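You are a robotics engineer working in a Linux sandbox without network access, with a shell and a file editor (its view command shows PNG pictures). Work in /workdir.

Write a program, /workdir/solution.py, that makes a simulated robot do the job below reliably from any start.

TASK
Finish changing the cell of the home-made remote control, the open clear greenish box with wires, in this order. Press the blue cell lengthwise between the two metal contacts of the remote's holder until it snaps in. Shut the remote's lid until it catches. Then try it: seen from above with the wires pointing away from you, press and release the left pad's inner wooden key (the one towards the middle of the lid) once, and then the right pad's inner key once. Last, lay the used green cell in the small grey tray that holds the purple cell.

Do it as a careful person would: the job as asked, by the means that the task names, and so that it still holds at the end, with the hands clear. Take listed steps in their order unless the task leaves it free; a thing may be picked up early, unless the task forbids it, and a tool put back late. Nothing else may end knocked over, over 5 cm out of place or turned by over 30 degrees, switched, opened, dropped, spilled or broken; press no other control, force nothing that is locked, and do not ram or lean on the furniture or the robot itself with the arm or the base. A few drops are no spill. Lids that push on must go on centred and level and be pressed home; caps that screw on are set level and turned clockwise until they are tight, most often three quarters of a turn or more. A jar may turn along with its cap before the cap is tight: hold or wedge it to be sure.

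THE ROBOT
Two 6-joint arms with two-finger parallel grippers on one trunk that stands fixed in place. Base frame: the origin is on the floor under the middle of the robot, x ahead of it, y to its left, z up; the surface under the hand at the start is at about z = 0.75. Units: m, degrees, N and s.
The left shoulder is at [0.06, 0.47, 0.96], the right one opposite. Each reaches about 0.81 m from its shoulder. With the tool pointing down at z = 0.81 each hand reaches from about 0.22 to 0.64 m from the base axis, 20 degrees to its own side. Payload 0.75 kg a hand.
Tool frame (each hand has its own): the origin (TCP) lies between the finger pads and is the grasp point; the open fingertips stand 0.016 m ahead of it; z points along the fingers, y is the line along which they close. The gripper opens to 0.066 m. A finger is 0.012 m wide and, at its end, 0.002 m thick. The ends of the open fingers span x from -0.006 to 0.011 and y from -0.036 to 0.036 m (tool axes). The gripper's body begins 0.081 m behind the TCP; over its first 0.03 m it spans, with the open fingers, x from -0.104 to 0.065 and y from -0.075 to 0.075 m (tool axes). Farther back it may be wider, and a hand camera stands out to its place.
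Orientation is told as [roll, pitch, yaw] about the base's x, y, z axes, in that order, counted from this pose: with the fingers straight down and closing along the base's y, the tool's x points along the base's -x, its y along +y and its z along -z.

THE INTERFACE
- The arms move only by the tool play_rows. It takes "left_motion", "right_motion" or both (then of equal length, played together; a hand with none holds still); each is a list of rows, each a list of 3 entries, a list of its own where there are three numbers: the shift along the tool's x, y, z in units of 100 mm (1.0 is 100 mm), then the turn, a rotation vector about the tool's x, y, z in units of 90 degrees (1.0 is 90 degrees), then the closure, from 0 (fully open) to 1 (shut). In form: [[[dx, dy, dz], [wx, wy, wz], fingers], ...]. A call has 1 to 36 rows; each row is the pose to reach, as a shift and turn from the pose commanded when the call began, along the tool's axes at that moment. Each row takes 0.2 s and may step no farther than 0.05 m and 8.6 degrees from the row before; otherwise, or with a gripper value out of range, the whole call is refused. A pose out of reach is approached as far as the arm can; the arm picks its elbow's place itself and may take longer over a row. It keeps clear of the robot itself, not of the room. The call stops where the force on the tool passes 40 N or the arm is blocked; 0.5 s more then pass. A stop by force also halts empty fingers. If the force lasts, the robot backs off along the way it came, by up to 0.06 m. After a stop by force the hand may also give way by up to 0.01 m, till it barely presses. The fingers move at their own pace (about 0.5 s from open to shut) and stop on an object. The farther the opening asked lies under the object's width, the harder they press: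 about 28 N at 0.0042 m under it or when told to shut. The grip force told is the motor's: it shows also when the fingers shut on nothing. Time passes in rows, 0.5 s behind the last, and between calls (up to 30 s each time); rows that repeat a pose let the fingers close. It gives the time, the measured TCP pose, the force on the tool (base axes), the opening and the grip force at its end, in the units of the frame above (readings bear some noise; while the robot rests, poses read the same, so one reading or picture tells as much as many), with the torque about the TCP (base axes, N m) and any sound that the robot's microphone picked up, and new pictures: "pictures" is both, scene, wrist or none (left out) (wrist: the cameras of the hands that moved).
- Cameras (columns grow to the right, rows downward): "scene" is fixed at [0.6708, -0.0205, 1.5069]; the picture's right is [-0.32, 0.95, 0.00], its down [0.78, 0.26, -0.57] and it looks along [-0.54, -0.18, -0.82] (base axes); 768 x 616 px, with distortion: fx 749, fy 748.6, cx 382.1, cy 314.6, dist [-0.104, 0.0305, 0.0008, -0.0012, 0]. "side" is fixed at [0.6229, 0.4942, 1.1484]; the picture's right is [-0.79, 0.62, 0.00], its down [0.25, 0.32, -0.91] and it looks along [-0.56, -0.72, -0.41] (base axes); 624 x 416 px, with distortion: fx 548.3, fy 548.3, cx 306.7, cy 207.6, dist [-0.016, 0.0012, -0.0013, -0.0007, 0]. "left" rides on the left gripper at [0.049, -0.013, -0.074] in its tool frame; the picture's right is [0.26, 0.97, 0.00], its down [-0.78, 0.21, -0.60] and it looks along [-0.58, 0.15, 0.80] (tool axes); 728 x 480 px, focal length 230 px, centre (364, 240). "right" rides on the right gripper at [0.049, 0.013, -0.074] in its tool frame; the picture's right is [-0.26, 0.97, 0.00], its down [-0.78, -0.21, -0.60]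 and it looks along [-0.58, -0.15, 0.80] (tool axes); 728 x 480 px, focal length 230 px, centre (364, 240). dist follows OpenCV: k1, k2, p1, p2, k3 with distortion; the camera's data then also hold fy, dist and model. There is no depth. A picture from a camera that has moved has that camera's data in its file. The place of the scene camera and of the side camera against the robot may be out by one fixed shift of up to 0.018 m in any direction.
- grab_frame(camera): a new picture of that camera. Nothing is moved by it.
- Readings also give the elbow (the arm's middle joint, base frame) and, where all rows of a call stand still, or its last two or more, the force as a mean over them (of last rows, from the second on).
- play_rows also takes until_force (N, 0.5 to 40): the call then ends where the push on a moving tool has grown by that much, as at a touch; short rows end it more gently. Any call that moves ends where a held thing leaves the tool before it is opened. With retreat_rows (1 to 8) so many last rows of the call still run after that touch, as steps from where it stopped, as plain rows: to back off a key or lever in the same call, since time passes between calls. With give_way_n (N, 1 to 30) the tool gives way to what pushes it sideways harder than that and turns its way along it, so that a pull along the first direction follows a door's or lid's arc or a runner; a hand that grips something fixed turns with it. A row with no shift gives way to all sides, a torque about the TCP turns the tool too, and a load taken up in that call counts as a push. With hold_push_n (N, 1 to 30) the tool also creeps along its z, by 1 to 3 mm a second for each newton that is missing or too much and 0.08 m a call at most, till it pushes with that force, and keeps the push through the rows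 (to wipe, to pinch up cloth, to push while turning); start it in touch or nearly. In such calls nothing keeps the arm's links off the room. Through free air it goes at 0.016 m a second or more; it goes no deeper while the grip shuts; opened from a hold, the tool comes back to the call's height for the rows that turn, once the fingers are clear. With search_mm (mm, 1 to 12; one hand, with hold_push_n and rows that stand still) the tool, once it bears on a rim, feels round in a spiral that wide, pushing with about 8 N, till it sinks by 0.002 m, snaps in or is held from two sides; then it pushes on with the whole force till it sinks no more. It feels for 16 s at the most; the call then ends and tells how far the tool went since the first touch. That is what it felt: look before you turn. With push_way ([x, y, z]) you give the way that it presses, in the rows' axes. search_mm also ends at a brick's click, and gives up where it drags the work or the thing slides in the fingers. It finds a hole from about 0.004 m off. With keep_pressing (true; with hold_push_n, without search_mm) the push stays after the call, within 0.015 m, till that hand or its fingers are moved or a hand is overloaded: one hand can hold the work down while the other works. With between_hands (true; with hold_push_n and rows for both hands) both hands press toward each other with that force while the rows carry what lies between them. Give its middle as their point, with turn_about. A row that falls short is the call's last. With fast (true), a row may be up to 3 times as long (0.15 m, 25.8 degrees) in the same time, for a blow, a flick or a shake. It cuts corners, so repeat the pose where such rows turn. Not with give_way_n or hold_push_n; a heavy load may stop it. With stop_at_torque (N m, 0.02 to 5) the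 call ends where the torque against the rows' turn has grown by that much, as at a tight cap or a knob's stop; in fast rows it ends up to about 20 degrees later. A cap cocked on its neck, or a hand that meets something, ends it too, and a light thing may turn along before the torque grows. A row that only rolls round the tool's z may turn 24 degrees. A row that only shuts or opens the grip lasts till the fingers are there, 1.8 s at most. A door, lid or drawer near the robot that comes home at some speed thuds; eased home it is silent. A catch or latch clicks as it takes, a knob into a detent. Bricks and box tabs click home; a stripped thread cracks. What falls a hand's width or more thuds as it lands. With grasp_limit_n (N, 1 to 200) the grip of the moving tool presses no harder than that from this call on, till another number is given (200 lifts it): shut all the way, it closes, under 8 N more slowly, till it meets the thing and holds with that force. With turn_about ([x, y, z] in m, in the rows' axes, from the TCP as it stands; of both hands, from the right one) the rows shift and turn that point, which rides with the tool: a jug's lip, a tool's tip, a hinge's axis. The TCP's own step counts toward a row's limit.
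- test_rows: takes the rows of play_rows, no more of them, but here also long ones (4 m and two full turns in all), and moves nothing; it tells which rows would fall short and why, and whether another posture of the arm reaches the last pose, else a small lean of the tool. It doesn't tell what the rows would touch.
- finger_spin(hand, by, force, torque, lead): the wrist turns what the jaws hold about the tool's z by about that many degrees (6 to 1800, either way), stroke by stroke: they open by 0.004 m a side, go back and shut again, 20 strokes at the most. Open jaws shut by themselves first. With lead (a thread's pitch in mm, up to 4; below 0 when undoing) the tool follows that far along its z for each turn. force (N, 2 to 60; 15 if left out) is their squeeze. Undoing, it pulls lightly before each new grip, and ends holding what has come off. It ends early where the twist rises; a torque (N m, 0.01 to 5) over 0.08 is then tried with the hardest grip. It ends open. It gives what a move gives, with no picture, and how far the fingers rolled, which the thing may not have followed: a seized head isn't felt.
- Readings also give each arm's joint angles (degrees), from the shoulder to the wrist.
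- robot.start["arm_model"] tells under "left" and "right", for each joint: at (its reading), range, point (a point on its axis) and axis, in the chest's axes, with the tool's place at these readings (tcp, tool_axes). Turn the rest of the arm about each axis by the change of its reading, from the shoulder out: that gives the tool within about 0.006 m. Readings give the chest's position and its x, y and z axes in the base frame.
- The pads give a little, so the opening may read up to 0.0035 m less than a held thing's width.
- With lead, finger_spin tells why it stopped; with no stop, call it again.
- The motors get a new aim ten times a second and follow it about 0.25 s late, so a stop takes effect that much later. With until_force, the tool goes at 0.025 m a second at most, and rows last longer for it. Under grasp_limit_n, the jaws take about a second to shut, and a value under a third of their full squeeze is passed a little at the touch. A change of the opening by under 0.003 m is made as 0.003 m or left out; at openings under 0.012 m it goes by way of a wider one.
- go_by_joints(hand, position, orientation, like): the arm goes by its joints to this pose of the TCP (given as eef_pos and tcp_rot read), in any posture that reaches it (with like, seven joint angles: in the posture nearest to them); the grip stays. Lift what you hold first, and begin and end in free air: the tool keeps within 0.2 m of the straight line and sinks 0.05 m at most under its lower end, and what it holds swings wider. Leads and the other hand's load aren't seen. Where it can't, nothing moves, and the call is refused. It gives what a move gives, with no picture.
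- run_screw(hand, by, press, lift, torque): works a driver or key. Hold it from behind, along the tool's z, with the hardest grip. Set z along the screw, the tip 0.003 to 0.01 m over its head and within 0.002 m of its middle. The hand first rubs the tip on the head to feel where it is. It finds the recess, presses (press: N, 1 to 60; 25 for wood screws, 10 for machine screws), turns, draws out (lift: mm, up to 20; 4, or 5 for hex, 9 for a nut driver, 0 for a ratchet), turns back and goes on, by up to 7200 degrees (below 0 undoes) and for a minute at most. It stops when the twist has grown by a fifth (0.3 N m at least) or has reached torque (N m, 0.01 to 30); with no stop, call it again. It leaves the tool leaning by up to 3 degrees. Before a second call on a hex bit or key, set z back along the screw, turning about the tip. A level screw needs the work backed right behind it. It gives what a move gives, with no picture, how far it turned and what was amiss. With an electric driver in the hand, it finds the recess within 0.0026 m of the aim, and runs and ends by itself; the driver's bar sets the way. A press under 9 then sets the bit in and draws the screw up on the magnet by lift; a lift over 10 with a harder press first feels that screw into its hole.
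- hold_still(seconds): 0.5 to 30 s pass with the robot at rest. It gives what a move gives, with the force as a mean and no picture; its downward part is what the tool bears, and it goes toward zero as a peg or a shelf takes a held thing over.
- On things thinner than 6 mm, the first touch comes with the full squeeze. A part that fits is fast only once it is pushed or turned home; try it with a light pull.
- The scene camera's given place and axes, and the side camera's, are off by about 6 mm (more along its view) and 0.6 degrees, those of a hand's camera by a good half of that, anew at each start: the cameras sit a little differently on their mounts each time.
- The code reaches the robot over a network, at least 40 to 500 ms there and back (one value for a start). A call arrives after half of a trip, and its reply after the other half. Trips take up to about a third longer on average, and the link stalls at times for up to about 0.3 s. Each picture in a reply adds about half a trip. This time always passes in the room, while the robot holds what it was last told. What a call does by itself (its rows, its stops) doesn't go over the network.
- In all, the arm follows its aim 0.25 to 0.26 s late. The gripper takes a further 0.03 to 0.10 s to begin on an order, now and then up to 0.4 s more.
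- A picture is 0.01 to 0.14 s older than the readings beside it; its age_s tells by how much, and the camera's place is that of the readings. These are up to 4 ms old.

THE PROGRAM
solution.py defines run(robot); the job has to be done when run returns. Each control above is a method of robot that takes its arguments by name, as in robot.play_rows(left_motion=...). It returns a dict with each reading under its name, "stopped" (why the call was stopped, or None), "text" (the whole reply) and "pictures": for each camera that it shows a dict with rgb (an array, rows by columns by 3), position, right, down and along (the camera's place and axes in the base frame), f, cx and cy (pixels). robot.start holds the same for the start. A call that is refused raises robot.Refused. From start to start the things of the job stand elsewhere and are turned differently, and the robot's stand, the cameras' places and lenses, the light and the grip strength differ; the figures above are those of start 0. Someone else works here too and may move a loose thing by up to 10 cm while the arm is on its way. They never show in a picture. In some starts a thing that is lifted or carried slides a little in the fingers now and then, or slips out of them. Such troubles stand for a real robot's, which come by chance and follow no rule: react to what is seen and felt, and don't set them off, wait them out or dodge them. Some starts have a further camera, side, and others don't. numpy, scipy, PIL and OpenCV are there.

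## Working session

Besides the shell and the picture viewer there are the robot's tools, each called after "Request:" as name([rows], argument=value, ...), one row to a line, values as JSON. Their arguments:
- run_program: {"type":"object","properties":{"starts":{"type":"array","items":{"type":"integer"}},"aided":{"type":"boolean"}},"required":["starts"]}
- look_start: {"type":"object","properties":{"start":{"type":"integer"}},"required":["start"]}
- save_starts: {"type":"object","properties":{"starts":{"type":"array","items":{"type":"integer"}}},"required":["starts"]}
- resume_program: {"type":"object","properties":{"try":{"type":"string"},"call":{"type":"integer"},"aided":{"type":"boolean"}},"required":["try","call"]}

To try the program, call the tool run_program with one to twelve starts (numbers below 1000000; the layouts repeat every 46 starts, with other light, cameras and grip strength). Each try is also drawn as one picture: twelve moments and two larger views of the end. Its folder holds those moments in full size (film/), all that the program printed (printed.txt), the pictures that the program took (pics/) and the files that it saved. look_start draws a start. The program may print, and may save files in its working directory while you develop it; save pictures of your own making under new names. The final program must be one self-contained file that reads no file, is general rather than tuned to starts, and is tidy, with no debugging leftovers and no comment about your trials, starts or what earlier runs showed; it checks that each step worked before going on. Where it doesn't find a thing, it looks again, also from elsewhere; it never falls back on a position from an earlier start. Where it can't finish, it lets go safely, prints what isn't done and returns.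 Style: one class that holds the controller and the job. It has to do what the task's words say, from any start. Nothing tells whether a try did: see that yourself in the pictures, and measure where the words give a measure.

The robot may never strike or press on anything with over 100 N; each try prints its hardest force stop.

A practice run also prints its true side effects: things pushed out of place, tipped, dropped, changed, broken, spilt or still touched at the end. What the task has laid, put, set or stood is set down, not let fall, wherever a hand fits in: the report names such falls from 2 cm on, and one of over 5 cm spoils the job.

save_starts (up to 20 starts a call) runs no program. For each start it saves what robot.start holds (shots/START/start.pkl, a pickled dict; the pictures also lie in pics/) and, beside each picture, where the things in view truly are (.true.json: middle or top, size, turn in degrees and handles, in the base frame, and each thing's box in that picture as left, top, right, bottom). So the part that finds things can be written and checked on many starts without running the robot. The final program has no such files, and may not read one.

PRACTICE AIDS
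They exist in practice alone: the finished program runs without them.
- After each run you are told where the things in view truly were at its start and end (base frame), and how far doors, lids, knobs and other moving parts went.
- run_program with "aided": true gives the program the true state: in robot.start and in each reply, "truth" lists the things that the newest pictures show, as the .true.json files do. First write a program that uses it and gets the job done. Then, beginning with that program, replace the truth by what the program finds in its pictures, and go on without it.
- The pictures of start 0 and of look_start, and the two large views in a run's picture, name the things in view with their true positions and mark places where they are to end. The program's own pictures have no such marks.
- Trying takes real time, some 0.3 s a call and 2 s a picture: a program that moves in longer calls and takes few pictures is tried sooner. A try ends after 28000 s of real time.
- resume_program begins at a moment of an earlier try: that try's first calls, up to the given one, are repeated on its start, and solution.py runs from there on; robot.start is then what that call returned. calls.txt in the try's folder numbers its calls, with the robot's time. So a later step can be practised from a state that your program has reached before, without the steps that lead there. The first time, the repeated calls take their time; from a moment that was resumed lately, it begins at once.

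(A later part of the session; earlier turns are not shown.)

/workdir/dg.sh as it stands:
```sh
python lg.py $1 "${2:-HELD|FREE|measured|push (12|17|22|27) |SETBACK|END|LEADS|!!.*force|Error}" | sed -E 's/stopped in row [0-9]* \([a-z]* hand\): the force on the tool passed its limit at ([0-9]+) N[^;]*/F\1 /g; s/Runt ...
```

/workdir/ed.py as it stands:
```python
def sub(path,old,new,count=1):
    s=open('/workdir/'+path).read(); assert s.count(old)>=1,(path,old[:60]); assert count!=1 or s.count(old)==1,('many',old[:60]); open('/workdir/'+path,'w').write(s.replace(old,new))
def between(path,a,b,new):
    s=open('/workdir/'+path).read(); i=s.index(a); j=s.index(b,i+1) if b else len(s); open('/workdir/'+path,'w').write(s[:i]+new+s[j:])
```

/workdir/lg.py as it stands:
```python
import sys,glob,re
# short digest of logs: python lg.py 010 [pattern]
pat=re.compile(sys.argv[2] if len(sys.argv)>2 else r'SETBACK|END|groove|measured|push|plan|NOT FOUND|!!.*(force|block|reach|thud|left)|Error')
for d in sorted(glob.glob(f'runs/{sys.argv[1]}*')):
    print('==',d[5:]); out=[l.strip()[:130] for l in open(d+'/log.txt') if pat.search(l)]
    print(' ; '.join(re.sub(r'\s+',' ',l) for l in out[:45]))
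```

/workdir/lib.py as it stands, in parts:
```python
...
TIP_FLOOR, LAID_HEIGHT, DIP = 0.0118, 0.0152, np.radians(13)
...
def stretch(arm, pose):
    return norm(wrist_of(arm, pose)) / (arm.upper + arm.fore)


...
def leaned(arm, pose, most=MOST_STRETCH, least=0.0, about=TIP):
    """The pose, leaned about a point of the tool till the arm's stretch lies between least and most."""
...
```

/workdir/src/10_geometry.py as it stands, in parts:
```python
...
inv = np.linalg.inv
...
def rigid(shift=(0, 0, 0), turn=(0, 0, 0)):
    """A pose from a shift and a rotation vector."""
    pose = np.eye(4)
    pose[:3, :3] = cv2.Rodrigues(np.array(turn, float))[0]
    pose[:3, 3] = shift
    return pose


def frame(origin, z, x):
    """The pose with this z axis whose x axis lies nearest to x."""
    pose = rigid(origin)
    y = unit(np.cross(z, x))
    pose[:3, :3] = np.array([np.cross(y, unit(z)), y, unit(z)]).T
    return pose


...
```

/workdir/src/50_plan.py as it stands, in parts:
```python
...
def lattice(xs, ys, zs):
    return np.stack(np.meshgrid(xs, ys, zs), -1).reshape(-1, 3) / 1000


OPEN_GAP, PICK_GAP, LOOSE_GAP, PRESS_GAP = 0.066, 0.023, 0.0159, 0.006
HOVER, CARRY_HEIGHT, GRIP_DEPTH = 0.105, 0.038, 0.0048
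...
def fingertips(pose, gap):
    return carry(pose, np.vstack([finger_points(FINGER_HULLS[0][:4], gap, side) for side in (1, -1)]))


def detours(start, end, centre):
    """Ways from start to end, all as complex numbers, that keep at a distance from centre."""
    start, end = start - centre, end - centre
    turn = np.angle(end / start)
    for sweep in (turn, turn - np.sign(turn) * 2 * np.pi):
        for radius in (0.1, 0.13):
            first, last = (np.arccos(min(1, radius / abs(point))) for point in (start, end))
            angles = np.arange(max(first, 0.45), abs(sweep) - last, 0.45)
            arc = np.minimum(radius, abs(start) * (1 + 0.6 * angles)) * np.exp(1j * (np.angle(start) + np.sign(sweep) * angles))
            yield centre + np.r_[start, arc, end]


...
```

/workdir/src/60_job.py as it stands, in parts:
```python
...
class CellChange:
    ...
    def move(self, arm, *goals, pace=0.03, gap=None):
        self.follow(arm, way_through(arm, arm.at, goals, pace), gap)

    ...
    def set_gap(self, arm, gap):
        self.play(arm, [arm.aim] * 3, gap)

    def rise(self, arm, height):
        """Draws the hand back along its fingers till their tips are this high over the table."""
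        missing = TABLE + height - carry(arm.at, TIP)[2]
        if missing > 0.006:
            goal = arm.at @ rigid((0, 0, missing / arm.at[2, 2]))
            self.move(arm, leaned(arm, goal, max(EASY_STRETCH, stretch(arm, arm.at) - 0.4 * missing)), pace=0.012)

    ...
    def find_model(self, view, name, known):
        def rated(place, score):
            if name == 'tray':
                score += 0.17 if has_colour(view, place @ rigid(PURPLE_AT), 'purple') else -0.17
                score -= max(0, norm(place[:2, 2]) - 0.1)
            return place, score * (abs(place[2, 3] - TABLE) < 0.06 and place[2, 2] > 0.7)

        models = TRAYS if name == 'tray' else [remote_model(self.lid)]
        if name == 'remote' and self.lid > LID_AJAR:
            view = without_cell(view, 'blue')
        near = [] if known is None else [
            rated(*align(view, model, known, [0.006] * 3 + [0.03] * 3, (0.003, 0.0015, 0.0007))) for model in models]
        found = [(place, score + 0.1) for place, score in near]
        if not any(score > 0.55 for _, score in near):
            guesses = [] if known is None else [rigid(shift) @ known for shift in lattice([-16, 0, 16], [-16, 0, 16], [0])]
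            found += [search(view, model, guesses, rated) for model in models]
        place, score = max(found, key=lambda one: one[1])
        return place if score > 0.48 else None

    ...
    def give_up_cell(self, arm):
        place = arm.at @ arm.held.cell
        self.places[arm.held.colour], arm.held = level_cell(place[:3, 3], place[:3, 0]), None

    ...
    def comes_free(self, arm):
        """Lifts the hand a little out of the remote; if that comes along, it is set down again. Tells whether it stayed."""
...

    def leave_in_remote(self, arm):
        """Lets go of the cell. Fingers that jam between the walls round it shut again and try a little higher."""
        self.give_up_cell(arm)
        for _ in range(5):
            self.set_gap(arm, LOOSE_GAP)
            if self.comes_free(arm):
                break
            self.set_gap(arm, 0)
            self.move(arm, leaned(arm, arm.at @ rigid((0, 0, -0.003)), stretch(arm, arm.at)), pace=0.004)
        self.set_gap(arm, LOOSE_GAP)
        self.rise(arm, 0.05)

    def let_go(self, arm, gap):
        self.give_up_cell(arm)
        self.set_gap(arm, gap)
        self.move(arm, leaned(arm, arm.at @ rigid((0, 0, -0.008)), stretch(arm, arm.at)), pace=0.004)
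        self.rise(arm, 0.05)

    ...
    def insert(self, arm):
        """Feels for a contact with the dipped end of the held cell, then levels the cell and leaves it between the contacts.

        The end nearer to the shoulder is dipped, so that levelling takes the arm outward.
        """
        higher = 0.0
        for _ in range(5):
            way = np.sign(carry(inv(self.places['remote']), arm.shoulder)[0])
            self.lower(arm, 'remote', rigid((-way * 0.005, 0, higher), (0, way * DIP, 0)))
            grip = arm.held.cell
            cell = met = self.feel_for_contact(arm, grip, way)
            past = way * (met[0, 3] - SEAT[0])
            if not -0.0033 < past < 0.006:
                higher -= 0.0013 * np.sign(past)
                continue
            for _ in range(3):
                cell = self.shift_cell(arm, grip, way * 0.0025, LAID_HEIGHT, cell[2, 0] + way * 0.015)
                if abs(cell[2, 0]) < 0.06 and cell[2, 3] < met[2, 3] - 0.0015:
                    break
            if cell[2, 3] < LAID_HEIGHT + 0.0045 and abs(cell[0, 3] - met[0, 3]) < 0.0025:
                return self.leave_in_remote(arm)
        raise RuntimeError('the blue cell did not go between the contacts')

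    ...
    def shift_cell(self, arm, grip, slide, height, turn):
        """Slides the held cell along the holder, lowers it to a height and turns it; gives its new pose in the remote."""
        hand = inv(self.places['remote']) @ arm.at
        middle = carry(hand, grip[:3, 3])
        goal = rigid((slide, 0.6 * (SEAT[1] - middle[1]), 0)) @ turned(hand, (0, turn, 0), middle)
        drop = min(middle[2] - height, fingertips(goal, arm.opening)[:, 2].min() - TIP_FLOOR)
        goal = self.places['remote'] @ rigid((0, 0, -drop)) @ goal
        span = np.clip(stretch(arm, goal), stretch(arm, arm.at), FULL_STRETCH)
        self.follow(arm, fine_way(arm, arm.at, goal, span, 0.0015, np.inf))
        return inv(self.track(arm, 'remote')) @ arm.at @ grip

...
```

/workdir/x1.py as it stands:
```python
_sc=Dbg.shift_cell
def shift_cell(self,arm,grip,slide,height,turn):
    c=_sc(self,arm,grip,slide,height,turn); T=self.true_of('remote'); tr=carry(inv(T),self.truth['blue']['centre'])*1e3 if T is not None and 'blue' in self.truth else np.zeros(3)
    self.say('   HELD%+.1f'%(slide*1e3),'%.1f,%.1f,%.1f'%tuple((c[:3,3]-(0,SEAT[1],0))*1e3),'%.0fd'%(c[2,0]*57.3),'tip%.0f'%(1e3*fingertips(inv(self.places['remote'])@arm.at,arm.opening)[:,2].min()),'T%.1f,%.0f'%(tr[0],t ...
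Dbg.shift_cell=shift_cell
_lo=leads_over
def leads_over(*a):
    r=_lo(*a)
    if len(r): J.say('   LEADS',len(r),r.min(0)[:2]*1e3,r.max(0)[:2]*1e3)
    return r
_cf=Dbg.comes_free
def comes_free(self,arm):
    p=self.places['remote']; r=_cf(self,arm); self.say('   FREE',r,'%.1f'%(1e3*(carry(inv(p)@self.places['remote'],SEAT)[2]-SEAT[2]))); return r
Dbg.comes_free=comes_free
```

```bash
cd /workdir; cat > e9.py <<'EOF'
from ed import *
P='src/60_job.py'
between(P,"    def leave_in_remote(self, arm):","    def let_go(self, arm, gap):",'''    def leave_in_remote(self, arm):
        """Lets go of the cell. Fingers that clasp the holder open wider; those that jam in it shut and try a little higher."""
        self.give_up_cell(arm)
        for left in range(5, -1, -1):
            gap = max(LOOSE_GAP, arm.opening + LEAST_CHANGE)
            self.set_gap(arm, gap)
            if arm.opening > gap + 0.001:
                self.set_gap(arm, arm.opening + LEAST_CHANGE)
            if self.comes_free(arm) or not left:
                break
            self.set_gap(arm, 0)
            self.move(arm, leaned(arm, arm.at @ rigid((0, 0, -0.003)), stretch(arm, arm.at)), pace=0.004)
        self.rise(arm, 0.05)

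''')
sub(P,'''                if abs(cell[2, 0]) < 0.06 and cell[2, 3] < met[2, 3] - 0.0015:
                    break
            if cell[2, 3] < LAID_HEIGHT + 0.0045 and abs(cell[0, 3] - met[0, 3]) < 0.0025:
''','''                room = self.room_below(arm, inv(self.places['remote']) @ arm.at)
                spare = min(cell[2, 3] - LAID_HEIGHT, room)
                if abs(cell[2, 0]) < 0.06 and room > -0.001 and (spare < 0.002 or cell[2, 3] < met[2, 3] - 0.0015):
                    break
            if spare < 0.0045 and abs(cell[0, 3] - met[0, 3]) < 0.0025:
''')
sub(P,"room = self.room_below(arm, inv(self.places['remote']) @ arm.at)","room = over_rails(inv(self.places['remote']) @ arm.at, arm.opening)")
sub(P,"fingertips(goal, arm.opening)[:, 2].min() - TIP_FLOOR)","over_rails(goal, arm.opening))")
sub(P,'''            guesses = [] if known is None else [rigid(shift) @ known for shift in lattice([-16, 0, 16], [-16, 0, 16], [0])]
''','''            if near and name == 'tray':
                known = frame(known[:3, 3], (0, 0, 1), known[:3, 0])
            guesses = [rigid(shift) @ known for shift in lattice([-16, 0, 16], [-16, 0, 16], [0]) if near]
''')
sub('src/50_plan.py',"OPEN_GAP, PICK_GAP, LOOSE_GAP, PRESS_GAP = 0.066, 0.023, 0.0159, 0.006","OPEN_GAP, PICK_GAP, LOOSE_GAP, PRESS_GAP, LEAST_CHANGE = 0.066, 0.023, 0.0159, 0.006, 0.0033")
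sub('src/50_plan.py','''def detours(start''','''def over_rails(hand, gap):
    """How far a hand (remote's frame) may still sink before its fingers meet the holder's rails."""
    return fingertips(hand, gap)[:, 2].min() - TIP_FLOOR


def detours(start''')
EOF
python e9.py && ./build.sh dbg.py x1.py && grep -n "def frame" -A8 src/10_geometry.py; cat tr1.py | head -40
```

```text
28:def frame(origin, z, x):
29-    """The pose with this z axis whose x axis lies nearest to x."""
30-    pose = rigid(origin)
31-    y = unit(np.cross(z, x))
32-    pose[:3, :3] = np.array([np.cross(y, unit(z)), y, unit(z)]).T
33-    return pose
34-
35-
36-def carry(pose, points):
from show import *
import lib,glob,os,time
from s4 import things
from multiprocessing import Pool
def one(arg):
    out=[]
    SC=[]
    def spy(f,SC):
        def g(*a,**k):
            r=f(*a,**k); SC.append(round(float(r[1]),2)); return r
        return g
    if not hasattr(lib,'_spied'):
        lib._a,lib._s,lib._spied=lib.align,lib.search,1
    SS=[]; lib.align,lib.search=spy(lib._a,SC),spy(lib._s,SS)
    J=SimpleNamespace(lid=0)
    if isinstance(arg,int):
        st=pickle.load(open(f'shots/{arg}/start.pkl','rb')); t=things(arg).get('cell tray')
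        if t is None: return []
        V=[(c,view_of(st['pictures'][c]),None,t) for c in('scene',)]
    else:
        V=[]
        for v in load(arg)['pics']:
            if 'tray' in v.found or (v.cam in HANDS and v.tag=='lower' and v.held and v.held['colour']=='green' and 'tray' in v.known):
                if hasattr(v,'inhand'): mask_out(v,cell_outline(v,inv(v.pose)@v.tool@v.inhand)[0])
                V.append((v.n,v,v.known.get('tray'),v.truth['cell tray']))
    for n,v,known,t in V:
        del SC[:]; P=lib.CellChange.find_model(J,v,"tray",known); SC[:]=([max(SC[:3])] if known is not None else [])+([max(SS)] if SS else []); del SS[:]
        T=rigid([*t['centre'][:2],t['foot_top_z'][0]],[0,0,np.radians(t['yaw'])])
        if P is None: out.append(f'{n}:NONE{SC[:1]+SC[1:][-1:]}'); continue
        e=(P[:3,3]-T[:3,3])*1e3; yaw=np.degrees(np.arctan((inv(T)@P)[1,0]/(inv(T)@P)[0,0])); tilt=np.degrees(np.arccos(P[2,2]))
        ref=getattr(v,'found',{}).get('tray')
        d=norm(P[:3,3]-ref[:3,3])*1e3 if ref is not None else 0
        bad=norm(e)>24 or abs(yaw)>8 or tilt>9
        out.append(f'{n}:{"/".join(str(s)[1:] for s in SC[:1]+SC[1:][-1:])}'+(f' d{d:.0f}' if d>3 else '')+(f' BAD{e.round()} y{yaw:.0f} t{tilt:.0f}' if bad else ''))
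    return out
if __name__=='__main__':
    A=list(range(40)) if sys.argv[1]=='s' else sorted(os.path.basename(os.path.dirname(p)) for r in sys.argv[1:] for p in glob.glob(f'runs/{r}*/log.pkl'))
    with Pool(2) as p:
        for a,o in zip(A,p.map(one,A)):
            if o: print(a,' '.join(o),end='\n' if isinstance(a,str) else ' | ')
```

Request:
run_program(starts=[4,25,1,6,8,14,15,16,18,19], aided=true)

```text
start 4: the simulator could not run this start; take another

start 25: the simulator could not run this start; take another

start 1: the program ran to its end; ended at 316 s after 187 calls; force stops 0; side effects: none; picture: runs/023_start1/film.png
truly, at the start (base frame, m): remote control middle [0.603, 0.1, 0.76], turned -55.0 degrees; remote control lid middle [0.552, 0.066, 0.792], turned to 120.2 degrees (shut 0.0, open 125.0); left pad inner key middle [0.536, 0.076, 0.795], slid to -0.0 (shut 0.0, open 0.002); right pad inner key middle [0.559, 0.043, 0.797], slid to -0.0 (shut 0.0, open 0.002); lithium cell middle [0.371, 0.071, 0.757], turned 175.0 degrees; cell tray top [0.44, 0.15, 0.753], turned -90.0 degrees; craft stick offcut middle [0.475, 0.352, 0.751], turned 10.0 degrees; lithium cell middle [0.464, 0.15, 0.761], turned -89.0 degrees; cell tray middle [0.44, 0.15, 0.757], turned -90.0 degrees; lithium cell middle [0.4, -0.12, 0.757], turned -90.0 degrees; left pad outer key middle [0.52, 0.099, 0.797], slid to -0.0 (shut 0.0, open 0.002); craft stick middle [0.54, 0.316, 0.751], turned -82.0 degrees; craft stick middle [0.54, 0.235, 0.751], turned -87.0 degrees; craft stick middle [0.547, 0.262, 0.751], turned -80.0 degrees; left pad forward key middle [0.522, 0.083, 0.808], slid to -0.0 (shut 0.0, open 0.002); craft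 stick middle [0.554, 0.289, 0.751], turned -87.0 degrees
truly, at the end (base frame, m): remote control middle [0.603, 0.116, 0.76], turned -61.0 degrees; remote control lid middle [0.601, 0.116, 0.77], turned to -0.0 degrees (shut 0.0, open 125.0); left pad inner key middle [0.598, 0.135, 0.775], slid to -0.0 (shut 0.0, open 0.002); right pad inner key middle [0.62, 0.101, 0.775], slid to -0.0 (shut 0.0, open 0.002); lithium cell middle [0.44, 0.149, 0.761], turned 90.0 degrees; cell tray top [0.441, 0.149, 0.753], turned -90.0 degrees; wire snippet middle [0.465, -0.419, 0.751], turned -20.0 degrees; craft stick offcut middle [0.475, 0.352, 0.751], turned 10.0 degrees; spare motor middle [0.49, -0.46, 0.758], turned -110.0 degrees; spare motor middle [0.485, -0.36, 0.758], turned -30.0 degrees; craft stick offcut middle [0.475, 0.55, 0.751], turned -18.0 degrees; wire snippet middle [0.51, -0.329, 0.751], turned -70.0 degrees; solder coil middle [0.54, -0.39, 0.754], turned -90.0 degrees; cardboard plate middle [0.55, 0.44, 0.751], turned -86.0 degrees; craft stick middle [0.54, 0.316, 0.751], turned -82.0 degrees; pliers middle [0.505, -0.632, 0.756], turned -78.0 degrees
truly, parts that move: remote control lid turns from 0 (shut) to 125 (open) degrees: 120.2 at the start, -0 to 125 on the way, -0 at the end; left pad inner key slides from 0 (shut) to 2 (open) mm: -0 at the start, -0 to -0 on the way, -0 at the end; right pad inner key slides from 0 (shut) to 2 (open) mm: -0 at the start, -0 to -0 on the way, -0 at the end; left pad outer key slides from 0 (shut) to 2 (open) mm: -0 at the start, -0 to -0 on the way, -0 at the end; left pad forward key slides from 0 (shut) to 2 (open) mm: -0 at the start, -0 to -0 on the way, -0 at the end; right pad forward key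 slides from 0 (shut) to 2 (open) mm: -0 at the start, -0 to -0 on the way, -0 at the end; right pad reverse key slides from 0 (shut) to 2 (open) mm: -0 at the start, -0 to -0 on the way, -0 at the end; left pad reverse key slides from 0 (shut) to 2 (open) mm: -0 at the start, -0 to -0 on the way, -0 at the end
The job is done.

start 6: the program ran to its end; ended at 355 s after 207 calls; force stops 0; side effects: none; picture: runs/023_start6/film.png
truly, at the start (base frame, m): remote control middle [0.567, 0.044, 0.76], turned -4.0 degrees; remote control lid middle [0.562, -0.017, 0.792], turned to 120.2 degrees (shut 0.0, open 125.0); left pad inner key middle [0.544, -0.024, 0.795], slid to -0.0 (shut 0.0, open 0.002); right pad inner key middle [0.584, -0.027, 0.797], slid to -0.0 (shut 0.0, open 0.002); lithium cell middle [0.299, 0.008, 0.757], turned -3.0 degrees; cell tray top [0.39, 0.1, 0.753], turned -90.0 degrees; lithium cell middle [0.35, -0.17, 0.757], turned -90.0 degrees; left pad forward key middle [0.53, -0.03, 0.808], slid to -0.0 (shut 0.0, open 0.002); left pad outer key middle [0.516, -0.022, 0.797], slid to -0.0 (shut 0.0, open 0.002); craft stick offcut middle [0.425, 0.302, 0.751], turned 10.0 degrees; lithium cell middle [0.414, 0.1, 0.761], turned -89.0 degrees; craft stick middle [0.49, 0.185, 0.751], turned -87.0 degrees; craft stick middle [0.497, 0.212, 0.751], turned -80.0 degrees; craft stick middle [0.49, 0.266, 0.751], turned -82.0 degrees; cell tray middle [0.39, 0.1, 0.757], turned -90.0 degrees; craft stick middle [0.504, 0.239, 0.751], turned -87.0 degrees
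truly, at the end (base frame, m): remote control middle [0.564, 0.045, 0.76], turned -5.0 degrees; remote control lid middle [0.563, 0.044, 0.77], turned to -0.0 degrees (shut 0.0, open 125.0); left pad inner key middle [0.546, 0.052, 0.775], slid to -0.0 (shut 0.0, open 0.002); right pad inner key middle [0.586, 0.05, 0.775], slid to -0.0 (shut 0.0, open 0.002); lithium cell middle [0.391, 0.097, 0.761], turned -90.0 degrees; cell tray top [0.39, 0.1, 0.753], turned -90.0 degrees; spare motor middle [0.435, -0.41, 0.758], turned -30.0 degrees; craft stick offcut middle [0.425, 0.5, 0.751], turned -18.0 degrees; spare motor middle [0.44, -0.51, 0.758], turned -110.0 degrees; craft stick offcut middle [0.425, 0.302, 0.751], turned 10.0 degrees; solder coil middle [0.49, -0.44, 0.754], turned -90.0 degrees; cardboard plate middle [0.5, 0.39, 0.751], turned -86.0 degrees; craft stick middle [0.49, 0.266, 0.751], turned -82.0 degrees; cardboard plate middle [0.5, 0.57, 0.751], turned -97.0 degrees; brass tip cleaner middle [0.575, -0.415, 0.761], turned -90.0 degrees; craft stick middle [0.504, 0.239, 0.751], turned -87.0 degrees
truly, parts that move: remote control lid turns from 0 (shut) to 125 (open) degrees: 120.2 at the start, -0 to 122.6 on the way, -0 at the end; left pad inner key slides from 0 (shut) to 2 (open) mm: -0 at the start, -0 to 0.3 on the way, -0 at the end; right pad inner key slides from 0 (shut) to 2 (open) mm: -0 at the start, -0 to -0 on the way, -0 at the end; left pad forward key slides from 0 (shut) to 2 (open) mm: -0 at the start, -0 to -0 on the way, -0 at the end; left pad outer key slides from 0 (shut) to 2 (open) mm: -0 at the start, -0 to -0 on the way, -0 at the end; left pad reverse key slides from 0 (shut) to 2 (open) mm: -0 at the start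, -0 to -0 on the way, -0 at the end; right pad forward key slides from 0 (shut) to 2 (open) mm: -0 at the start, -0 to -0 on the way, -0 at the end; test button slides from 0 (shut) to 2 (open) mm: -0 at the start, -0 to -0 on the way, -0 at the end
The job is done.

start 8: the program ran to its end; ended at 334 s after 182 calls; force stops 0; side effects: none; picture: runs/023_start8/film.png
truly, at the start (base frame, m): remote control middle [0.373, -0.103, 0.76], turned -18.0 degrees; remote control lid middle [0.354, -0.161, 0.792], turned to 120.2 degrees (shut 0.0, open 125.0); left pad inner key middle [0.334, -0.163, 0.795], slid to -0.0 (shut 0.0, open 0.002); right pad inner key middle [0.373, -0.176, 0.797], slid to -0.0 (shut 0.0, open 0.002); lithium cell middle [0.28, -0.049, 0.757], turned -52.0 degrees; cell tray top [0.34, 0.05, 0.753], turned -90.0 degrees; right pad forward key middle [0.383, -0.187, 0.809], slid to -0.0 (shut 0.0, open 0.002); spare motor middle [0.385, -0.46, 0.758], turned -30.0 degrees; right pad outer key middle [0.396, -0.184, 0.796], slid to -0.0 (shut 0.0, open 0.002); lithium cell middle [0.364, 0.05, 0.761], turned -89.0 degrees; left pad forward key middle [0.319, -0.166, 0.808], slid to -0.0 (shut 0.0, open 0.002); cell tray middle [0.34, 0.05, 0.757], turned -90.0 degrees; right pad reverse key middle [0.386, -0.174, 0.785], slid to -0.0 (shut 0.0, open 0.002); solder coil middle [0.44, -0.49, 0.754], turned -90.0 degrees; lithium cell middle [0.3, -0.22, 0.757], turned -90.0 degrees; far small motor middle [0.414, -0.02, 0.758], turned 160.0 degrees
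truly, at the end (base frame, m): remote control middle [0.376, -0.087, 0.76], turned -20.0 degrees; remote control lid middle [0.374, -0.088, 0.77], turned to -0.0 degrees (shut 0.0, open 125.0); left pad inner key middle [0.36, -0.076, 0.775], slid to -0.0 (shut 0.0, open 0.002); right pad inner key middle [0.399, -0.088, 0.775], slid to -0.0 (shut 0.0, open 0.002); lithium cell middle [0.343, 0.049, 0.761], turned -90.0 degrees; cell tray top [0.338, 0.05, 0.753], turned -91.0 degrees; spare motor middle [0.385, -0.46, 0.758], turned -30.0 degrees; craft stick offcut middle [0.375, 0.45, 0.751], turned -18.0 degrees; solder coil middle [0.44, -0.49, 0.754], turned -90.0 degrees; spare motor middle [0.39, -0.56, 0.758], turned -110.0 degrees; cardboard plate middle [0.45, 0.34, 0.751], turned -86.0 degrees; cardboard plate middle [0.45, 0.52, 0.751], turned -97.0 degrees; craft stick offcut middle [0.375, 0.252, 0.751], turned 10.0 degrees; brass tip cleaner middle [0.525, -0.465, 0.761], turned -90.0 degrees; craft stick middle [0.44, 0.216, 0.751], turned -82.0 degrees; test button middle [0.581, -0.392, 0.765], slid to -0.0 (shut 0.0, open 0.002)
truly, parts that move: remote control lid turns from 0 (shut) to 125 (open) degrees: 120.2 at the start, -0 to 121.9 on the way, -0 at the end; left pad inner key slides from 0 (shut) to 2 (open) mm: -0 at the start, -0 to -0 on the way, -0 at the end; right pad inner key slides from 0 (shut) to 2 (open) mm: -0 at the start, -0 to -0 on the way, -0 at the end; right pad forward key slides from 0 (shut) to 2 (open) mm: -0 at the start, -0 to -0 on the way, -0 at the end; right pad outer key slides from 0 (shut) to 2 (open) mm: -0 at the start, -0 to -0 on the way, -0 at the end; left pad forward key slides from 0 (shut) to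 2 (open) mm: -0 at the start, -0 to -0 on the way, -0 at the end; right pad reverse key slides from 0 (shut) to 2 (open) mm: -0 at the start, -0 to -0 on the way, -0 at the end; left pad outer key slides from 0 (shut) to 2 (open) mm: -0 at the start, -0 to -0 on the way, -0 at the end
Setback: the green cell is not where it was.
The job is done.

start 14: the program ran to its end; ended at 427 s after 236 calls; force stops 0; side effects: none; picture: runs/023_start14/film.png
truly, at the start (base frame, m): remote control middle [0.422, -0.072, 0.76], turned 149.0 degrees; remote control lid middle [0.454, -0.02, 0.792], turned to 120.3 degrees (shut 0.0, open 125.0); left pad inner key middle [0.473, -0.022, 0.795], slid to -0.0 (shut 0.0, open 0.002); right pad inner key middle [0.439, -0.001, 0.797], slid to -0.0 (shut 0.0, open 0.002); lithium cell middle [0.268, -0.047, 0.757], turned 114.0 degrees; cell tray top [0.34, 0.05, 0.753], turned -90.0 degrees; right pad forward key middle [0.431, 0.011, 0.809], slid to -0.0 (shut 0.0, open 0.002); right pad outer key middle [0.417, 0.011, 0.796], slid to -0.0 (shut 0.0, open 0.002); lithium cell middle [0.364, 0.05, 0.761], turned -89.0 degrees; right pad reverse key middle [0.425, -0.001, 0.785], slid to -0.0 (shut 0.0, open 0.002); cell tray middle [0.34, 0.05, 0.757], turned -90.0 degrees; left pad forward key middle [0.488, -0.023, 0.808], slid to -0.0 (shut 0.0, open 0.002); near gear motor flag middle [0.325, -0.044, 0.755], turned to 0.0 degrees (shut 0.0, open 360.0); craft stick middle [0.44, 0.135, 0.751], turned -87.0 degrees; left pad outer key middle [0.498, -0.036, 0.797], slid to -0.0 (shut 0.0, open 0.002); left pad reverse key middle [0.482, -0.035, 0.785], slid to -0.0 (shut 0.0, open 0.002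)
truly, at the end (base frame, m): remote control middle [0.408, -0.058, 0.76], turned 158.0 degrees; remote control lid middle [0.409, -0.057, 0.77], turned to -0.0 degrees (shut 0.0, open 125.0); left pad inner key middle [0.423, -0.069, 0.775], slid to -0.0 (shut 0.0, open 0.002); right pad inner key middle [0.385, -0.056, 0.775], slid to -0.0 (shut 0.0, open 0.002); lithium cell middle [0.34, 0.049, 0.761], turned 91.0 degrees; cell tray top [0.34, 0.05, 0.753], turned -90.0 degrees; spare motor middle [0.385, -0.46, 0.758], turned -30.0 degrees; craft stick offcut middle [0.375, 0.45, 0.751], turned -18.0 degrees; solder coil middle [0.44, -0.49, 0.754], turned -90.0 degrees; spare motor middle [0.39, -0.56, 0.758], turned -110.0 degrees; cardboard plate middle [0.45, 0.34, 0.751], turned -86.0 degrees; craft stick offcut middle [0.375, 0.252, 0.751], turned 10.0 degrees; cardboard plate middle [0.45, 0.52, 0.751], turned -97.0 degrees; brass tip cleaner middle [0.525, -0.465, 0.761], turned -90.0 degrees; craft stick offcut middle [0.525, 0.435, 0.751], turned -75.0 degrees; craft stick middle [0.44, 0.216, 0.751], turned -82.0 degrees
truly, parts that move: remote control lid turns from 0 (shut) to 125 (open) degrees: 120.3 at the start, -0 to 125 on the way, -0 at the end; left pad inner key slides from 0 (shut) to 2 (open) mm: -0 at the start, -0 to -0 on the way, -0 at the end; right pad inner key slides from 0 (shut) to 2 (open) mm: -0 at the start, -0 to -0 on the way, -0 at the end; right pad forward key slides from 0 (shut) to 2 (open) mm: -0 at the start, -0 to -0 on the way, -0 at the end; right pad outer key slides from 0 (shut) to 2 (open) mm: -0 at the start, -0 to -0 on the way, -0 at the end; right pad reverse key slides from 0 (shut) to 2 (open)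 mm: -0 at the start, -0 to -0 on the way, -0 at the end; left pad forward key slides from 0 (shut) to 2 (open) mm: -0 at the start, -0 to -0 on the way, -0 at the end; near gear motor flag turns from 0 (shut) to 360 (open) degrees: 0 at the start, 0 to 0 on the way, 0 at the end
Setback: the blue cell lies askew on the holder.
The job is done.

start 15: the program ran to its end; ended at 332 s after 205 calls; force stops 0; side effects: none; picture: runs/023_start15/film.png
truly, at the start (base frame, m): remote control middle [0.501, 0.025, 0.76], turned 6.0 degrees; remote control lid middle [0.506, -0.036, 0.792], turned to 120.2 degrees (shut 0.0, open 125.0); left pad inner key middle [0.49, -0.045, 0.795], slid to -0.0 (shut 0.0, open 0.002); right pad inner key middle [0.53, -0.042, 0.797], slid to -0.0 (shut 0.0, open 0.002); lithium cell middle [0.349, 0.096, 0.757], turned 30.0 degrees; cell tray top [0.44, 0.15, 0.753], turned -90.0 degrees; left pad forward key middle [0.477, -0.054, 0.808], slid to -0.0 (shut 0.0, open 0.002); lithium cell middle [0.4, -0.12, 0.757], turned -90.0 degrees; left pad outer key middle [0.462, -0.049, 0.797], slid to -0.0 (shut 0.0, open 0.002); cell tray middle [0.44, 0.15, 0.757], turned -90.0 degrees; lithium cell middle [0.464, 0.15, 0.761], turned -89.0 degrees; left pad reverse key middle [0.475, -0.041, 0.785], slid to -0.0 (shut 0.0, open 0.002); right pad forward key middle [0.543, -0.047, 0.809], slid to -0.0 (shut 0.0, open 0.002); far small motor middle [0.503, 0.118, 0.758], turned -176.0 degrees; far small motor flag middle [0.503, 0.113, 0.758], turned to -0.0 degrees (shut 0.0, open 360.0); right pad outer key middle [0.555, -0.039, 0.796], slid to -0.0 (shut 0.0, open 0.002)
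truly, at the end (base frame, m): remote control middle [0.494, 0.019, 0.76], turned 10.0 degrees; remote control lid middle [0.493, 0.017, 0.77], turned to -0.0 degrees (shut 0.0, open 125.0); left pad inner key middle [0.475, 0.021, 0.775], slid to -0.0 (shut 0.0, open 0.002); right pad inner key middle [0.515, 0.029, 0.775], slid to -0.0 (shut 0.0, open 0.002); lithium cell middle [0.442, 0.159, 0.761], turned 90.0 degrees; cell tray top [0.439, 0.163, 0.753], turned -89.0 degrees; craft stick offcut middle [0.475, 0.352, 0.751], turned 10.0 degrees; spare motor middle [0.49, -0.46, 0.758], turned -110.0 degrees; spare motor middle [0.485, -0.36, 0.758], turned -30.0 degrees; craft stick offcut middle [0.475, 0.55, 0.751], turned -18.0 degrees; solder coil middle [0.54, -0.39, 0.754], turned -90.0 degrees; cardboard plate middle [0.55, 0.44, 0.751], turned -86.0 degrees; craft stick middle [0.54, 0.316, 0.751], turned -82.0 degrees; pliers middle [0.504, -0.632, 0.756], turned -78.0 degrees; craft stick middle [0.554, 0.289, 0.751], turned -87.0 degrees; cell tray middle [0.439, 0.163, 0.757], turned -89.0 degrees
truly, parts that move: remote control lid turns from 0 (shut) to 125 (open) degrees: 120.2 at the start, -0 to 125 on the way, -0 at the end; left pad inner key slides from 0 (shut) to 2 (open) mm: -0 at the start, -0 to -0 on the way, -0 at the end; right pad inner key slides from 0 (shut) to 2 (open) mm: -0 at the start, -0 to -0 on the way, -0 at the end; left pad forward key slides from 0 (shut) to 2 (open) mm: -0 at the start, -0 to -0 on the way, -0 at the end; left pad outer key slides from 0 (shut) to 2 (open) mm: -0 at the start, -0 to -0 on the way, -0 at the end; left pad reverse key slides from 0 (shut) to 2 (open) mm: -0 at the start, -0 to -0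 on the way, -0 at the end; right pad forward key slides from 0 (shut) to 2 (open) mm: -0 at the start, -0 to -0 on the way, -0 at the end; far small motor flag turns from 0 (shut) to 360 (open) degrees: -0 at the start, -0 to 53061.7 on the way, 53061.7 at the end
The job is done.

start 16: the simulator could not run this start; take another

start 18: the program ran to its end; ended at 284 s after 188 calls; force stops 0; side effects: none; picture: runs/023_start18/film.png
truly, at the start (base frame, m): remote control middle [0.436, -0.162, 0.76], turned -178.0 degrees; remote control lid middle [0.435, -0.101, 0.792], turned to 120.2 degrees (shut 0.0, open 125.0); left pad inner key middle [0.452, -0.093, 0.795], slid to -0.0 (shut 0.0, open 0.002); right pad inner key middle [0.412, -0.093, 0.797], slid to -0.0 (shut 0.0, open 0.002); lithium cell middle [0.293, 0.085, 0.757], turned 83.0 degrees; cell tray top [0.39, 0.1, 0.753], turned -90.0 degrees; right pad forward key middle [0.399, -0.087, 0.809], slid to -0.0 (shut 0.0, open 0.002); right pad outer key middle [0.387, -0.094, 0.796], slid to -0.0 (shut 0.0, open 0.002); right pad reverse key middle [0.4, -0.101, 0.785], slid to -0.0 (shut 0.0, open 0.002); lithium cell middle [0.35, -0.17, 0.757], turned -90.0 degrees; left pad forward key middle [0.466, -0.085, 0.808], slid to -0.0 (shut 0.0, open 0.002); far gear motor flag middle [0.41, -0.242, 0.755], turned to -0.0 degrees (shut 0.0, open 360.0); lithium cell middle [0.414, 0.1, 0.761], turned -89.0 degrees; far small motor flag middle [0.427, -0.25, 0.758], turned to -0.0 degrees (shut 0.0, open 360.0); far small motor middle [0.427, -0.255, 0.758], turned 0.0 degrees; far gear motor middle [0.408, -0.264, 0.755], turned -8.0 degrees
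truly, at the end (base frame, m): remote control middle [0.429, -0.166, 0.76], turned -177.0 degrees; remote control lid middle [0.43, -0.164, 0.77], turned to -0.0 degrees (shut 0.0, open 125.0); left pad inner key middle [0.448, -0.17, 0.775], slid to -0.0 (shut 0.0, open 0.002); right pad inner key middle [0.408, -0.173, 0.775], slid to -0.0 (shut 0.0, open 0.002); lithium cell middle [0.388, 0.099, 0.761], turned 90.0 degrees; cell tray top [0.39, 0.1, 0.753], turned -90.0 degrees; spare motor middle [0.435, -0.41, 0.758], turned -30.0 degrees; green and black wire middle [0.388, -0.31, 0.753]; blue and red wire middle [0.387, -0.309, 0.753]; craft stick offcut middle [0.425, 0.5, 0.751], turned -18.0 degrees; spare motor middle [0.44, -0.51, 0.758], turned -110.0 degrees; craft stick offcut middle [0.425, 0.302, 0.751], turned 10.0 degrees; solder coil middle [0.49, -0.44, 0.754], turned -90.0 degrees; far gear motor middle [0.408, -0.264, 0.755], turned -8.0 degrees; cardboard plate middle [0.5, 0.39, 0.751], turned -86.0 degrees; far small motor middle [0.427, -0.255, 0.758], turned 0.0 degrees
truly, parts that move: remote control lid turns from 0 (shut) to 125 (open) degrees: 120.2 at the start, -0 to 122.9 on the way, -0 at the end; left pad inner key slides from 0 (shut) to 2 (open) mm: -0 at the start, -0 to -0 on the way, -0 at the end; right pad inner key slides from 0 (shut) to 2 (open) mm: -0 at the start, -0 to -0 on the way, -0 at the end; right pad forward key slides from 0 (shut) to 2 (open) mm: -0 at the start, -0 to -0 on the way, -0 at the end; right pad outer key slides from 0 (shut) to 2 (open) mm: -0 at the start, -0 to -0 on the way, -0 at the end; right pad reverse key slides from 0 (shut) to 2 (open) mm: -0 at the start, -0 to -0 on the way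, -0 at the end; left pad forward key slides from 0 (shut) to 2 (open) mm: -0 at the start, -0 to -0 on the way, -0 at the end; far gear motor flag turns from 0 (shut) to 360 (open) degrees: -0 at the start, -0 to -0 on the way, -0 at the end
The job is done.

start 19: the program ran to its end; ended at 260 s after 167 calls; force stops 0; side effects: none; picture: runs/023_start19/film.png
truly, at the start (base frame, m): remote control middle [0.425, -0.061, 0.76], turned 95.0 degrees; remote control lid middle [0.486, -0.057, 0.792], turned to 120.2 degrees (shut 0.0, open 125.0); left pad inner key middle [0.495, -0.074, 0.795], slid to -0.0 (shut 0.0, open 0.002); right pad inner key middle [0.492, -0.033, 0.797], slid to -0.0 (shut 0.0, open 0.002); lithium cell middle [0.331, 0.044, 0.757], turned -104.0 degrees; cell tray top [0.39, 0.15, 0.753], turned -90.0 degrees; lithium cell middle [0.414, 0.15, 0.761], turned -89.0 degrees; cell tray middle [0.39, 0.15, 0.757], turned -90.0 degrees; near gear motor middle [0.371, 0.025, 0.755], turned -64.0 degrees; near gear motor flag middle [0.391, 0.034, 0.755], turned to 0.0 degrees (shut 0.0, open 360.0); near small motor middle [0.377, 0.005, 0.758], turned -82.0 degrees; near small motor flag middle [0.382, 0.006, 0.758], turned to -0.0 degrees (shut 0.0, open 360.0); right pad outer key middle [0.49, -0.009, 0.796], slid to -0.0 (shut 0.0, open 0.002); right pad forward key middle [0.498, -0.02, 0.809], slid to -0.0 (shut 0.0, open 0.002); blue and red wire middle [0.278, -0.022, 0.753]; green and black wire middle [0.277, -0.024, 0.753]
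truly, at the end (base frame, m): remote control middle [0.41, -0.07, 0.76], turned 93.0 degrees; remote control lid middle [0.412, -0.071, 0.77], turned to -0.0 degrees (shut 0.0, open 125.0); left pad inner key middle [0.406, -0.089, 0.775], slid to -0.0 (shut 0.0, open 0.002); right pad inner key middle [0.402, -0.048, 0.775], slid to -0.0 (shut 0.0, open 0.002); lithium cell middle [0.389, 0.149, 0.761], turned 89.0 degrees; cell tray top [0.39, 0.15, 0.753], turned -90.0 degrees; craft stick offcut middle [0.425, 0.352, 0.751], turned 10.0 degrees; spare motor middle [0.44, -0.46, 0.758], turned -110.0 degrees; spare motor middle [0.435, -0.36, 0.758], turned -30.0 degrees; craft stick offcut middle [0.425, 0.55, 0.751], turned -18.0 degrees; wire snippet middle [0.46, -0.33, 0.751], turned -70.0 degrees; solder coil middle [0.49, -0.39, 0.754], turned -90.0 degrees; cardboard plate middle [0.5, 0.44, 0.751], turned -86.0 degrees; craft stick middle [0.49, 0.316, 0.751], turned -82.0 degrees; craft stick middle [0.504, 0.289, 0.751], turned -87.0 degrees; craft stick middle [0.497, 0.262, 0.751], turned -80.0 degrees
truly, parts that move: remote control lid turns from 0 (shut) to 125 (open) degrees: 120.2 at the start, -0 to 121.7 on the way, -0 at the end; left pad inner key slides from 0 (shut) to 2 (open) mm: -0 at the start, -0 to -0 on the way, -0 at the end; right pad inner key slides from 0 (shut) to 2 (open) mm: -0 at the start, -0 to -0 on the way, -0 at the end; near gear motor flag turns from 0 (shut) to 360 (open) degrees: 0 at the start, 0 to 0 on the way, 0 at the end; near small motor flag turns from 0 (shut) to 360 (open) degrees: -0 at the start, -0 to 51313 on the way, 51313 at the end; right pad outer key slides from 0 (shut) to 2 (open) mm: -0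 at the start, -0 to -0 on the way, -0 at the end; right pad forward key slides from 0 (shut) to 2 (open) mm: -0 at the start, -0 to -0 on the way, -0 at the end; left pad forward key slides from 0 (shut) to 2 (open) mm: -0 at the start, -0 to -0 on the way, -0 at the end
The job is done.
```

```bash
cd /workdir; ls -d runs/023*; for s in 4 25 16; do ls runs/023_start$s 2>/dev/null | head; tail -3 runs/023_start$s/log.txt 2>/dev/null | cut -c1-200; done; ./dg.sh 023; df -h /workdir | tail -1; free -m; nproc
```

```text
runs/023_start1
runs/023_start14
runs/023_start15
runs/023_start16
runs/023_start18
runs/023_start19
runs/023_start25
runs/023_start4
runs/023_start6
runs/023_start8
log.txt
pics
printed.txt
solution.py
   58 left green [1.0] 0.0s d[-0.2 -2.8 -1.5] tip[ 1.7  2.9 98.1]
     move left 232.1 7 err [ 2.7 -1.9  0.8] str 0.809 lean 2
   59 left green [0.89] 0.0s d[-4.8  0.7 -1.7] tip[-10.    4.3  45.9]
log.txt
pics
printed.txt
solution.py
     move left 172.2 2 err [-0.6  0.5 -4.9] str 0.945 lean 20
swing_lid left t=177/166
   48 left remote [-0.0, 0.83] 1.2s d[13.1  9.4 -2.5] tip[-16.6 -50.4 107.3] lid 96 rc [568  50] -62
log.txt
pics
printed.txt
solution.py
   push 8 'click, click' lean 21
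inspect tray t=241/273
 survey tray t=241/274
== 023_start1
-3.5 -0.6,-1.1,16.6 11d tip10 T-0.7,16 ; -3.5 -1.2,-1.1,15.7 9d tip9 T-0.2,15 ; -2.5 -0.7,-1.0,16.2 0d tip10 T-0.3,16 ; -2.5 -0.0,-0.3,15.3 -1d tip9 T0.1,15 ; -2.5 -0.4,0.1,16.6 -1d tip10 T-0.4,16 ; FREE True 0.2 ; M0.99[-0.1 -22.5 14.3] [57.2 2.9 -1.9] ; push 12 '' L16 ; M0.97[-0. -22. 10.2] [57.2 1.1 2.8] ; push 17 'snap' L21 ; END 316.0 1127 75
== 023_start14
+3.5 -2.7,-1.3,19.4 -11d tip12 T-3.6,21 ; +3.5 0.8,-3.1,22.1 -11d tip14 T-0.3,24 ; +3.5 2.5,-1.7,21.3 -9d tip14 T1.8,23 ; +3.5 2.3,-0.2,21.0 -9d tip13 T1.3,23 ; +2.5 1.3,0.8,17.9 -1d tip10 T1.0,19 ; +2.5 1.8,-0.4,19.2 -1d tip12 T1.1,21 ; FREE True -0.3 ; M0.94[-0.5 -22.3 14.5] [56.3 -1.4 10.5] ; SETBACK 118.1 ('the blue cell lies askew on the holder') ; M0.9[-0.5 -22.4 14.4] [56.3 -1.2 10.6] ; FREE True 0.2 ; +3.5 -3.2,-1.5,21.9 -12d tip18 T-3.9,23 ; +3.5 -0.2,-2.5,21.2 -11d tip17 T-0.3,22 ; +3.5 2.3,-1.8,21.6 -10d tip18 T1.0,22 ; +3.5 2.2,-1.0,22.0 -9d tip18 T2.0,23 ; +2.5 0.7,0.3,15.2 -2d tip12 T0.5,16 ; FREE True 0.0 ; M0.96[0.1 -22.2 14.2] [57.1 -4.1 -2.9] ; push 12 'snap' L5 ; END 426.9 1231 98
== 023_start15
-3.5 3.8,-1.1,19.3 12d tip11 T4.7,19 ; -3.5 2.9,-2.5,21.0 11d tip13 T3.6,21 ; -3.5 -0.0,-1.7,22.2 10d tip14 T0.7,22 ; -3.5 -2.1,-1.8,21.2 10d tip13 T-1.4,21 ; -3.5 -1.7,-3.0,19.7 8d tip12 T-1.2,19 ; -2.5 -0.4,-3.3,18.5 -0d tip11 T-0.7,18 ; FREE True -0.2 ; M0.87[-0.1 -22.8 13.9] [57.3 -0.3 -0.3] ; push 12 'snap' L17 ; LEADS 4 [ 26.5 -11.3] [27. 11.3] ; END 332.0 1147 76
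== 023_start16
+3.5 -4.8,1.2,23.0 -12d tip17 T-5.0,22 ; +3.5 -2.8,0.5,21.2 -10d tip15 T-2.0,20 ; +3.5 -0.2,3.2,25.0 -9d tip19 T0.7,24 ; +3.5 1.4,3.9,21.8 -8d tip16 T1.7,21 ; +3.5 1.2,4.3,21.4 -7d tip16 T1.4,20 ; +2.5 0.2,1.0,17.7 -1d tip12 T0.9,17 ; FREE True -0.2 ; M0.97[-0.3 -22.3 14.5] [57.3 -0. 0.9] ; push 12 'snap' L23
== 023_start18
+3.5 -1.2,-0.4,18.1 -11d tip12 T-1.8,18 ; +3.5 1.5,-1.0,19.3 -10d tip14 T0.6,19 ; +3.5 1.3,-0.5,18.9 -8d tip13 T1.2,19 ; +2.5 0.7,-0.3,15.9 -1d tip10 T1.3,16 ; +2.5 0.8,-0.3,17.4 -1d tip12 T1.2,17 ; FREE True 0.2 ; M0.96[0.3 -22.9 15. ] [57. -2. -6.] ; push 12 '' L6 ; M0.97[0.1 -22.6 10. ] [57.3 -1.9 -0.4] ; push 17 'snap' L6 ; LEADS 4 [-26. -11.3] [-25. 11.3] ; END 283.6 1108 74
== 023_start19
-3.5 0.4,-0.5,21.1 13d tip15 T-0.9,22 ; -3.5 -1.4,-0.1,21.2 12d tip15 T-2.5,22 ; -3.5 -1.3,0.5,21.1 11d tip15 T-1.5,21 ; -2.5 -0.4,2.3,15.8 2d tip11 T-1.0,16 ; FREE True 0.0 ; M1.0[0.2 -22.1 14. ] [57.3 0.2 -0.6] ; push 12 'snap' L3 ; END 259.7 1084 67
== 023_start25
-3.5 2.0,-0.7,20.9 11d tip16 T4.7,20 ; -3.5 -0.4,-2.4,22.2 10d tip17 T1.4,22 ; -3.5 -3.4,-1.3,22.9 9d tip18 T-1.7,22 ; -3.5 -4.0,-1.4,22.9 7d tip18 T-1.8,23 ; -2.5 -2.6,-3.3,17.4 1d tip13 T-1.5,17 ; FREE True 0.5 ; M0.79[2.5 -22.5 13.1] [56.7 3. -7.6] ; push 12 '' L20 ; M0.89[1. -22. 10.] [57.3 1.8 1. ] ; push 17 'snap' L24 ; !! 171.3 stopped in row 3 (left hand): the held thing left the tool; the commanded pose is now the measured one {'stopped in row 3
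== 023_start4
-3.5 4.4,-0.4,22.6 12d tip13 T5.0,23 ; -3.5 0.2,-1.9,23.0 11d tip14 T0.5,23 ; -3.5 -1.5,-1.9,22.5 9d tip14 T-1.4,22 ; -3.5 -1.2,-1.4,21.8 8d tip13 T-1.9,22 ; -2.5 -0.5,0.3,19.1 1d tip12 T-1.7,19 ; FREE True 0.4 ; M1.0[0.3 -22.5 14.5] [57.3 0.5 -0.7] ; push 12 'snap' L2
== 023_start6
-3.5 2.4,-1.0,23.6 10d tip14 T4.7,23 ; -3.5 -0.4,-0.3,22.2 9d tip13 T1.6,22 ; -3.5 -3.7,0.1,22.1 7d tip13 T-1.5,22 ; -3.5 -4.0,0.4,21.9 6d tip13 T-2.1,21 ; -2.5 -3.2,1.6,20.7 1d tip12 T0.1,20 ; FREE True -0.0 ; M0.89[1.3 -21.9 14.3] [56.9 -1.1 -7. ] ; push 12 '' L24 ; M0.87[1.1 -22.1 10.7] [57.3 -1. -0.8] ; push 17 'snap' L26 ; END 354.4 1145 80
== 023_start8
-3.5 3.5,2.0,22.7 12d tip16 T3.3,24 ; -3.5 0.3,1.5,22.1 11d tip15 T0.2,23 ; -3.5 -1.2,1.5,20.7 10d tip14 T-2.0,22 ; -3.5 -1.4,2.2,22.7 9d tip16 T-2.0,24 ; -2.5 -0.2,2.8,18.5 2d tip12 T-0.8,20 ; FREE True -0.1 ; M1.0[0.2 -22.7 14.2] [57.3 0.2 -1.6] ; push 12 'snap' L3 ; SETBACK 256.1 ('the green cell is not where it was') ; END 333.3 1134 72
/dev/vda        252G  9.1G   73G  12% /
               total        used        free      shared  buff/cache   available
Mem:            3984         363        3361          13         487        3621
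Swap:              0           0           0
2
```

```bash
cd /workdir; for s in 1 6 8 14 15 18 19 4 25 16; do echo -n "$s: "; grep -oE "t=[0-9]+/[0-9]+" runs/023_start$s/log.txt | tr '\n' ' ' | sed 's/t=//g' | cut -c1-330; echo; done; ls -l --time-style=full-iso runs/023_start{4,25,16,1}/log.txt; cat runs/023_start4/printed.txt | tail -5
```

```text
1: 1/1 12/8 23/15 23/15 30/22 30/22 30/22 42/30 42/31 67/48 67/48 97/86 108/97 123/110 134/118 138/122 160/144 176/168 190/181 190/181 202/194 202/194 213/213 213/213 229/1063 229/1063 240/1071 263/1086 299/1117 308/1122 

6: 1/1 12/8 23/14 23/14 32/22 32/22 32/22 45/30 51/35 67/46 76/53 81/56 104/71 104/71 128/101 139/112 156/126 166/136 177/142 197/168 212/186 224/1044 224/1044 237/1057 237/1057 250/1069 250/1069 271/1085 271/1085 282/1092 304/1105 338/1136 346/1141 

8: 1/0 14/8 26/15 26/15 31/21 31/21 31/21 38/25 38/26 58/39 58/39 94/82 107/93 121/104 125/107 148/130 164/152 178/169 178/169 190/185 190/1025 204/1043 204/1043 223/1062 223/1062 241/1071 256/1080 259/1081 264/1084 264/1084 275/1091 300/1108 315/1122 325/1130 

14: 1/1 14/8 25/14 25/14 32/24 32/24 32/24 43/32 43/33 59/45 59/45 106/97 118/107 121/108 123/110 123/110 128/114 128/114 128/114 165/147 165/147 190/181 201/191 213/202 218/206 247/1082 266/1101 286/1118 303/1131 303/1131 319/1145 319/1145 333/1162 333/1162 351/1176 351/1176 365/1184 390/1201 410/1222 419/1228 

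15: 1/0 11/7 20/13 20/13 29/21 29/21 29/21 42/30 42/30 59/43 59/43 73/61 88/84 97/95 108/104 124/113 156/141 169/163 181/175 181/175 206/195 206/195 217/210 217/210 234/1068 268/1096 279/1103 279/1103 290/1110 304/1122 317/1137 324/1143 

18: 1/0 11/8 21/14 21/14 25/19 25/19 25/19 34/25 34/26 52/39 52/39 79/75 87/84 103/99 112/107 116/110 135/132 150/152 161/167 161/167 170/179 170/179 181/192 181/192 190/1048 222/1067 233/1073 233/1073 246/1081 260/1092 268/1100 276/1104 

19: 1/1 11/7 21/13 21/13 27/19 27/19 27/19 38/26 38/27 59/41 59/41 85/72 93/82 103/91 107/94 125/114 139/134 151/147 151/147 160/155 160/155 170/168 170/168 185/183 185/183 199/192 220/1052 244/1075 252/1081 

4: 1/0 12/7 23/14 23/14 29/21 29/21 29/21 40/29 40/29 60/44 60/44 90/78 99/86 111/96 115/99 134/121 150/142 161/156 174/169 174/169 184/179 184/179 195/192 195/192 210/206 210/206 221/213 

25: 1/1 10/6 19/12 19/12 26/19 26/19 26/19 38/27 44/31 58/41 66/48 71/50 90/65 90/65 115/102 125/112 140/126 148/135 158/141 177/166 

16: 1/1 11/7 20/13 20/13 29/21 29/21 29/21 42/29 49/35 64/47 94/74 98/76 125/93 125/93 148/124 157/133 168/142 172/146 191/163 205/185 216/197 216/197 228/210 228/210 241/273 241/274 

-rw-r--r-- 1 agent agent 9991 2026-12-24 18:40:36.693405962 +0000 runs/023_start1/log.txt
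-rw-r--r-- 1 agent agent 8435 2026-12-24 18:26:07.269374186 +0000 runs/023_start16/log.txt
-rw-r--r-- 1 agent agent 6768 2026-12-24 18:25:08.577372040 +0000 runs/023_start25/log.txt
-rw-r--r-- 1 agent agent 7755 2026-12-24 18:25:13.877372234 +0000 runs/023_start4/log.txt
```

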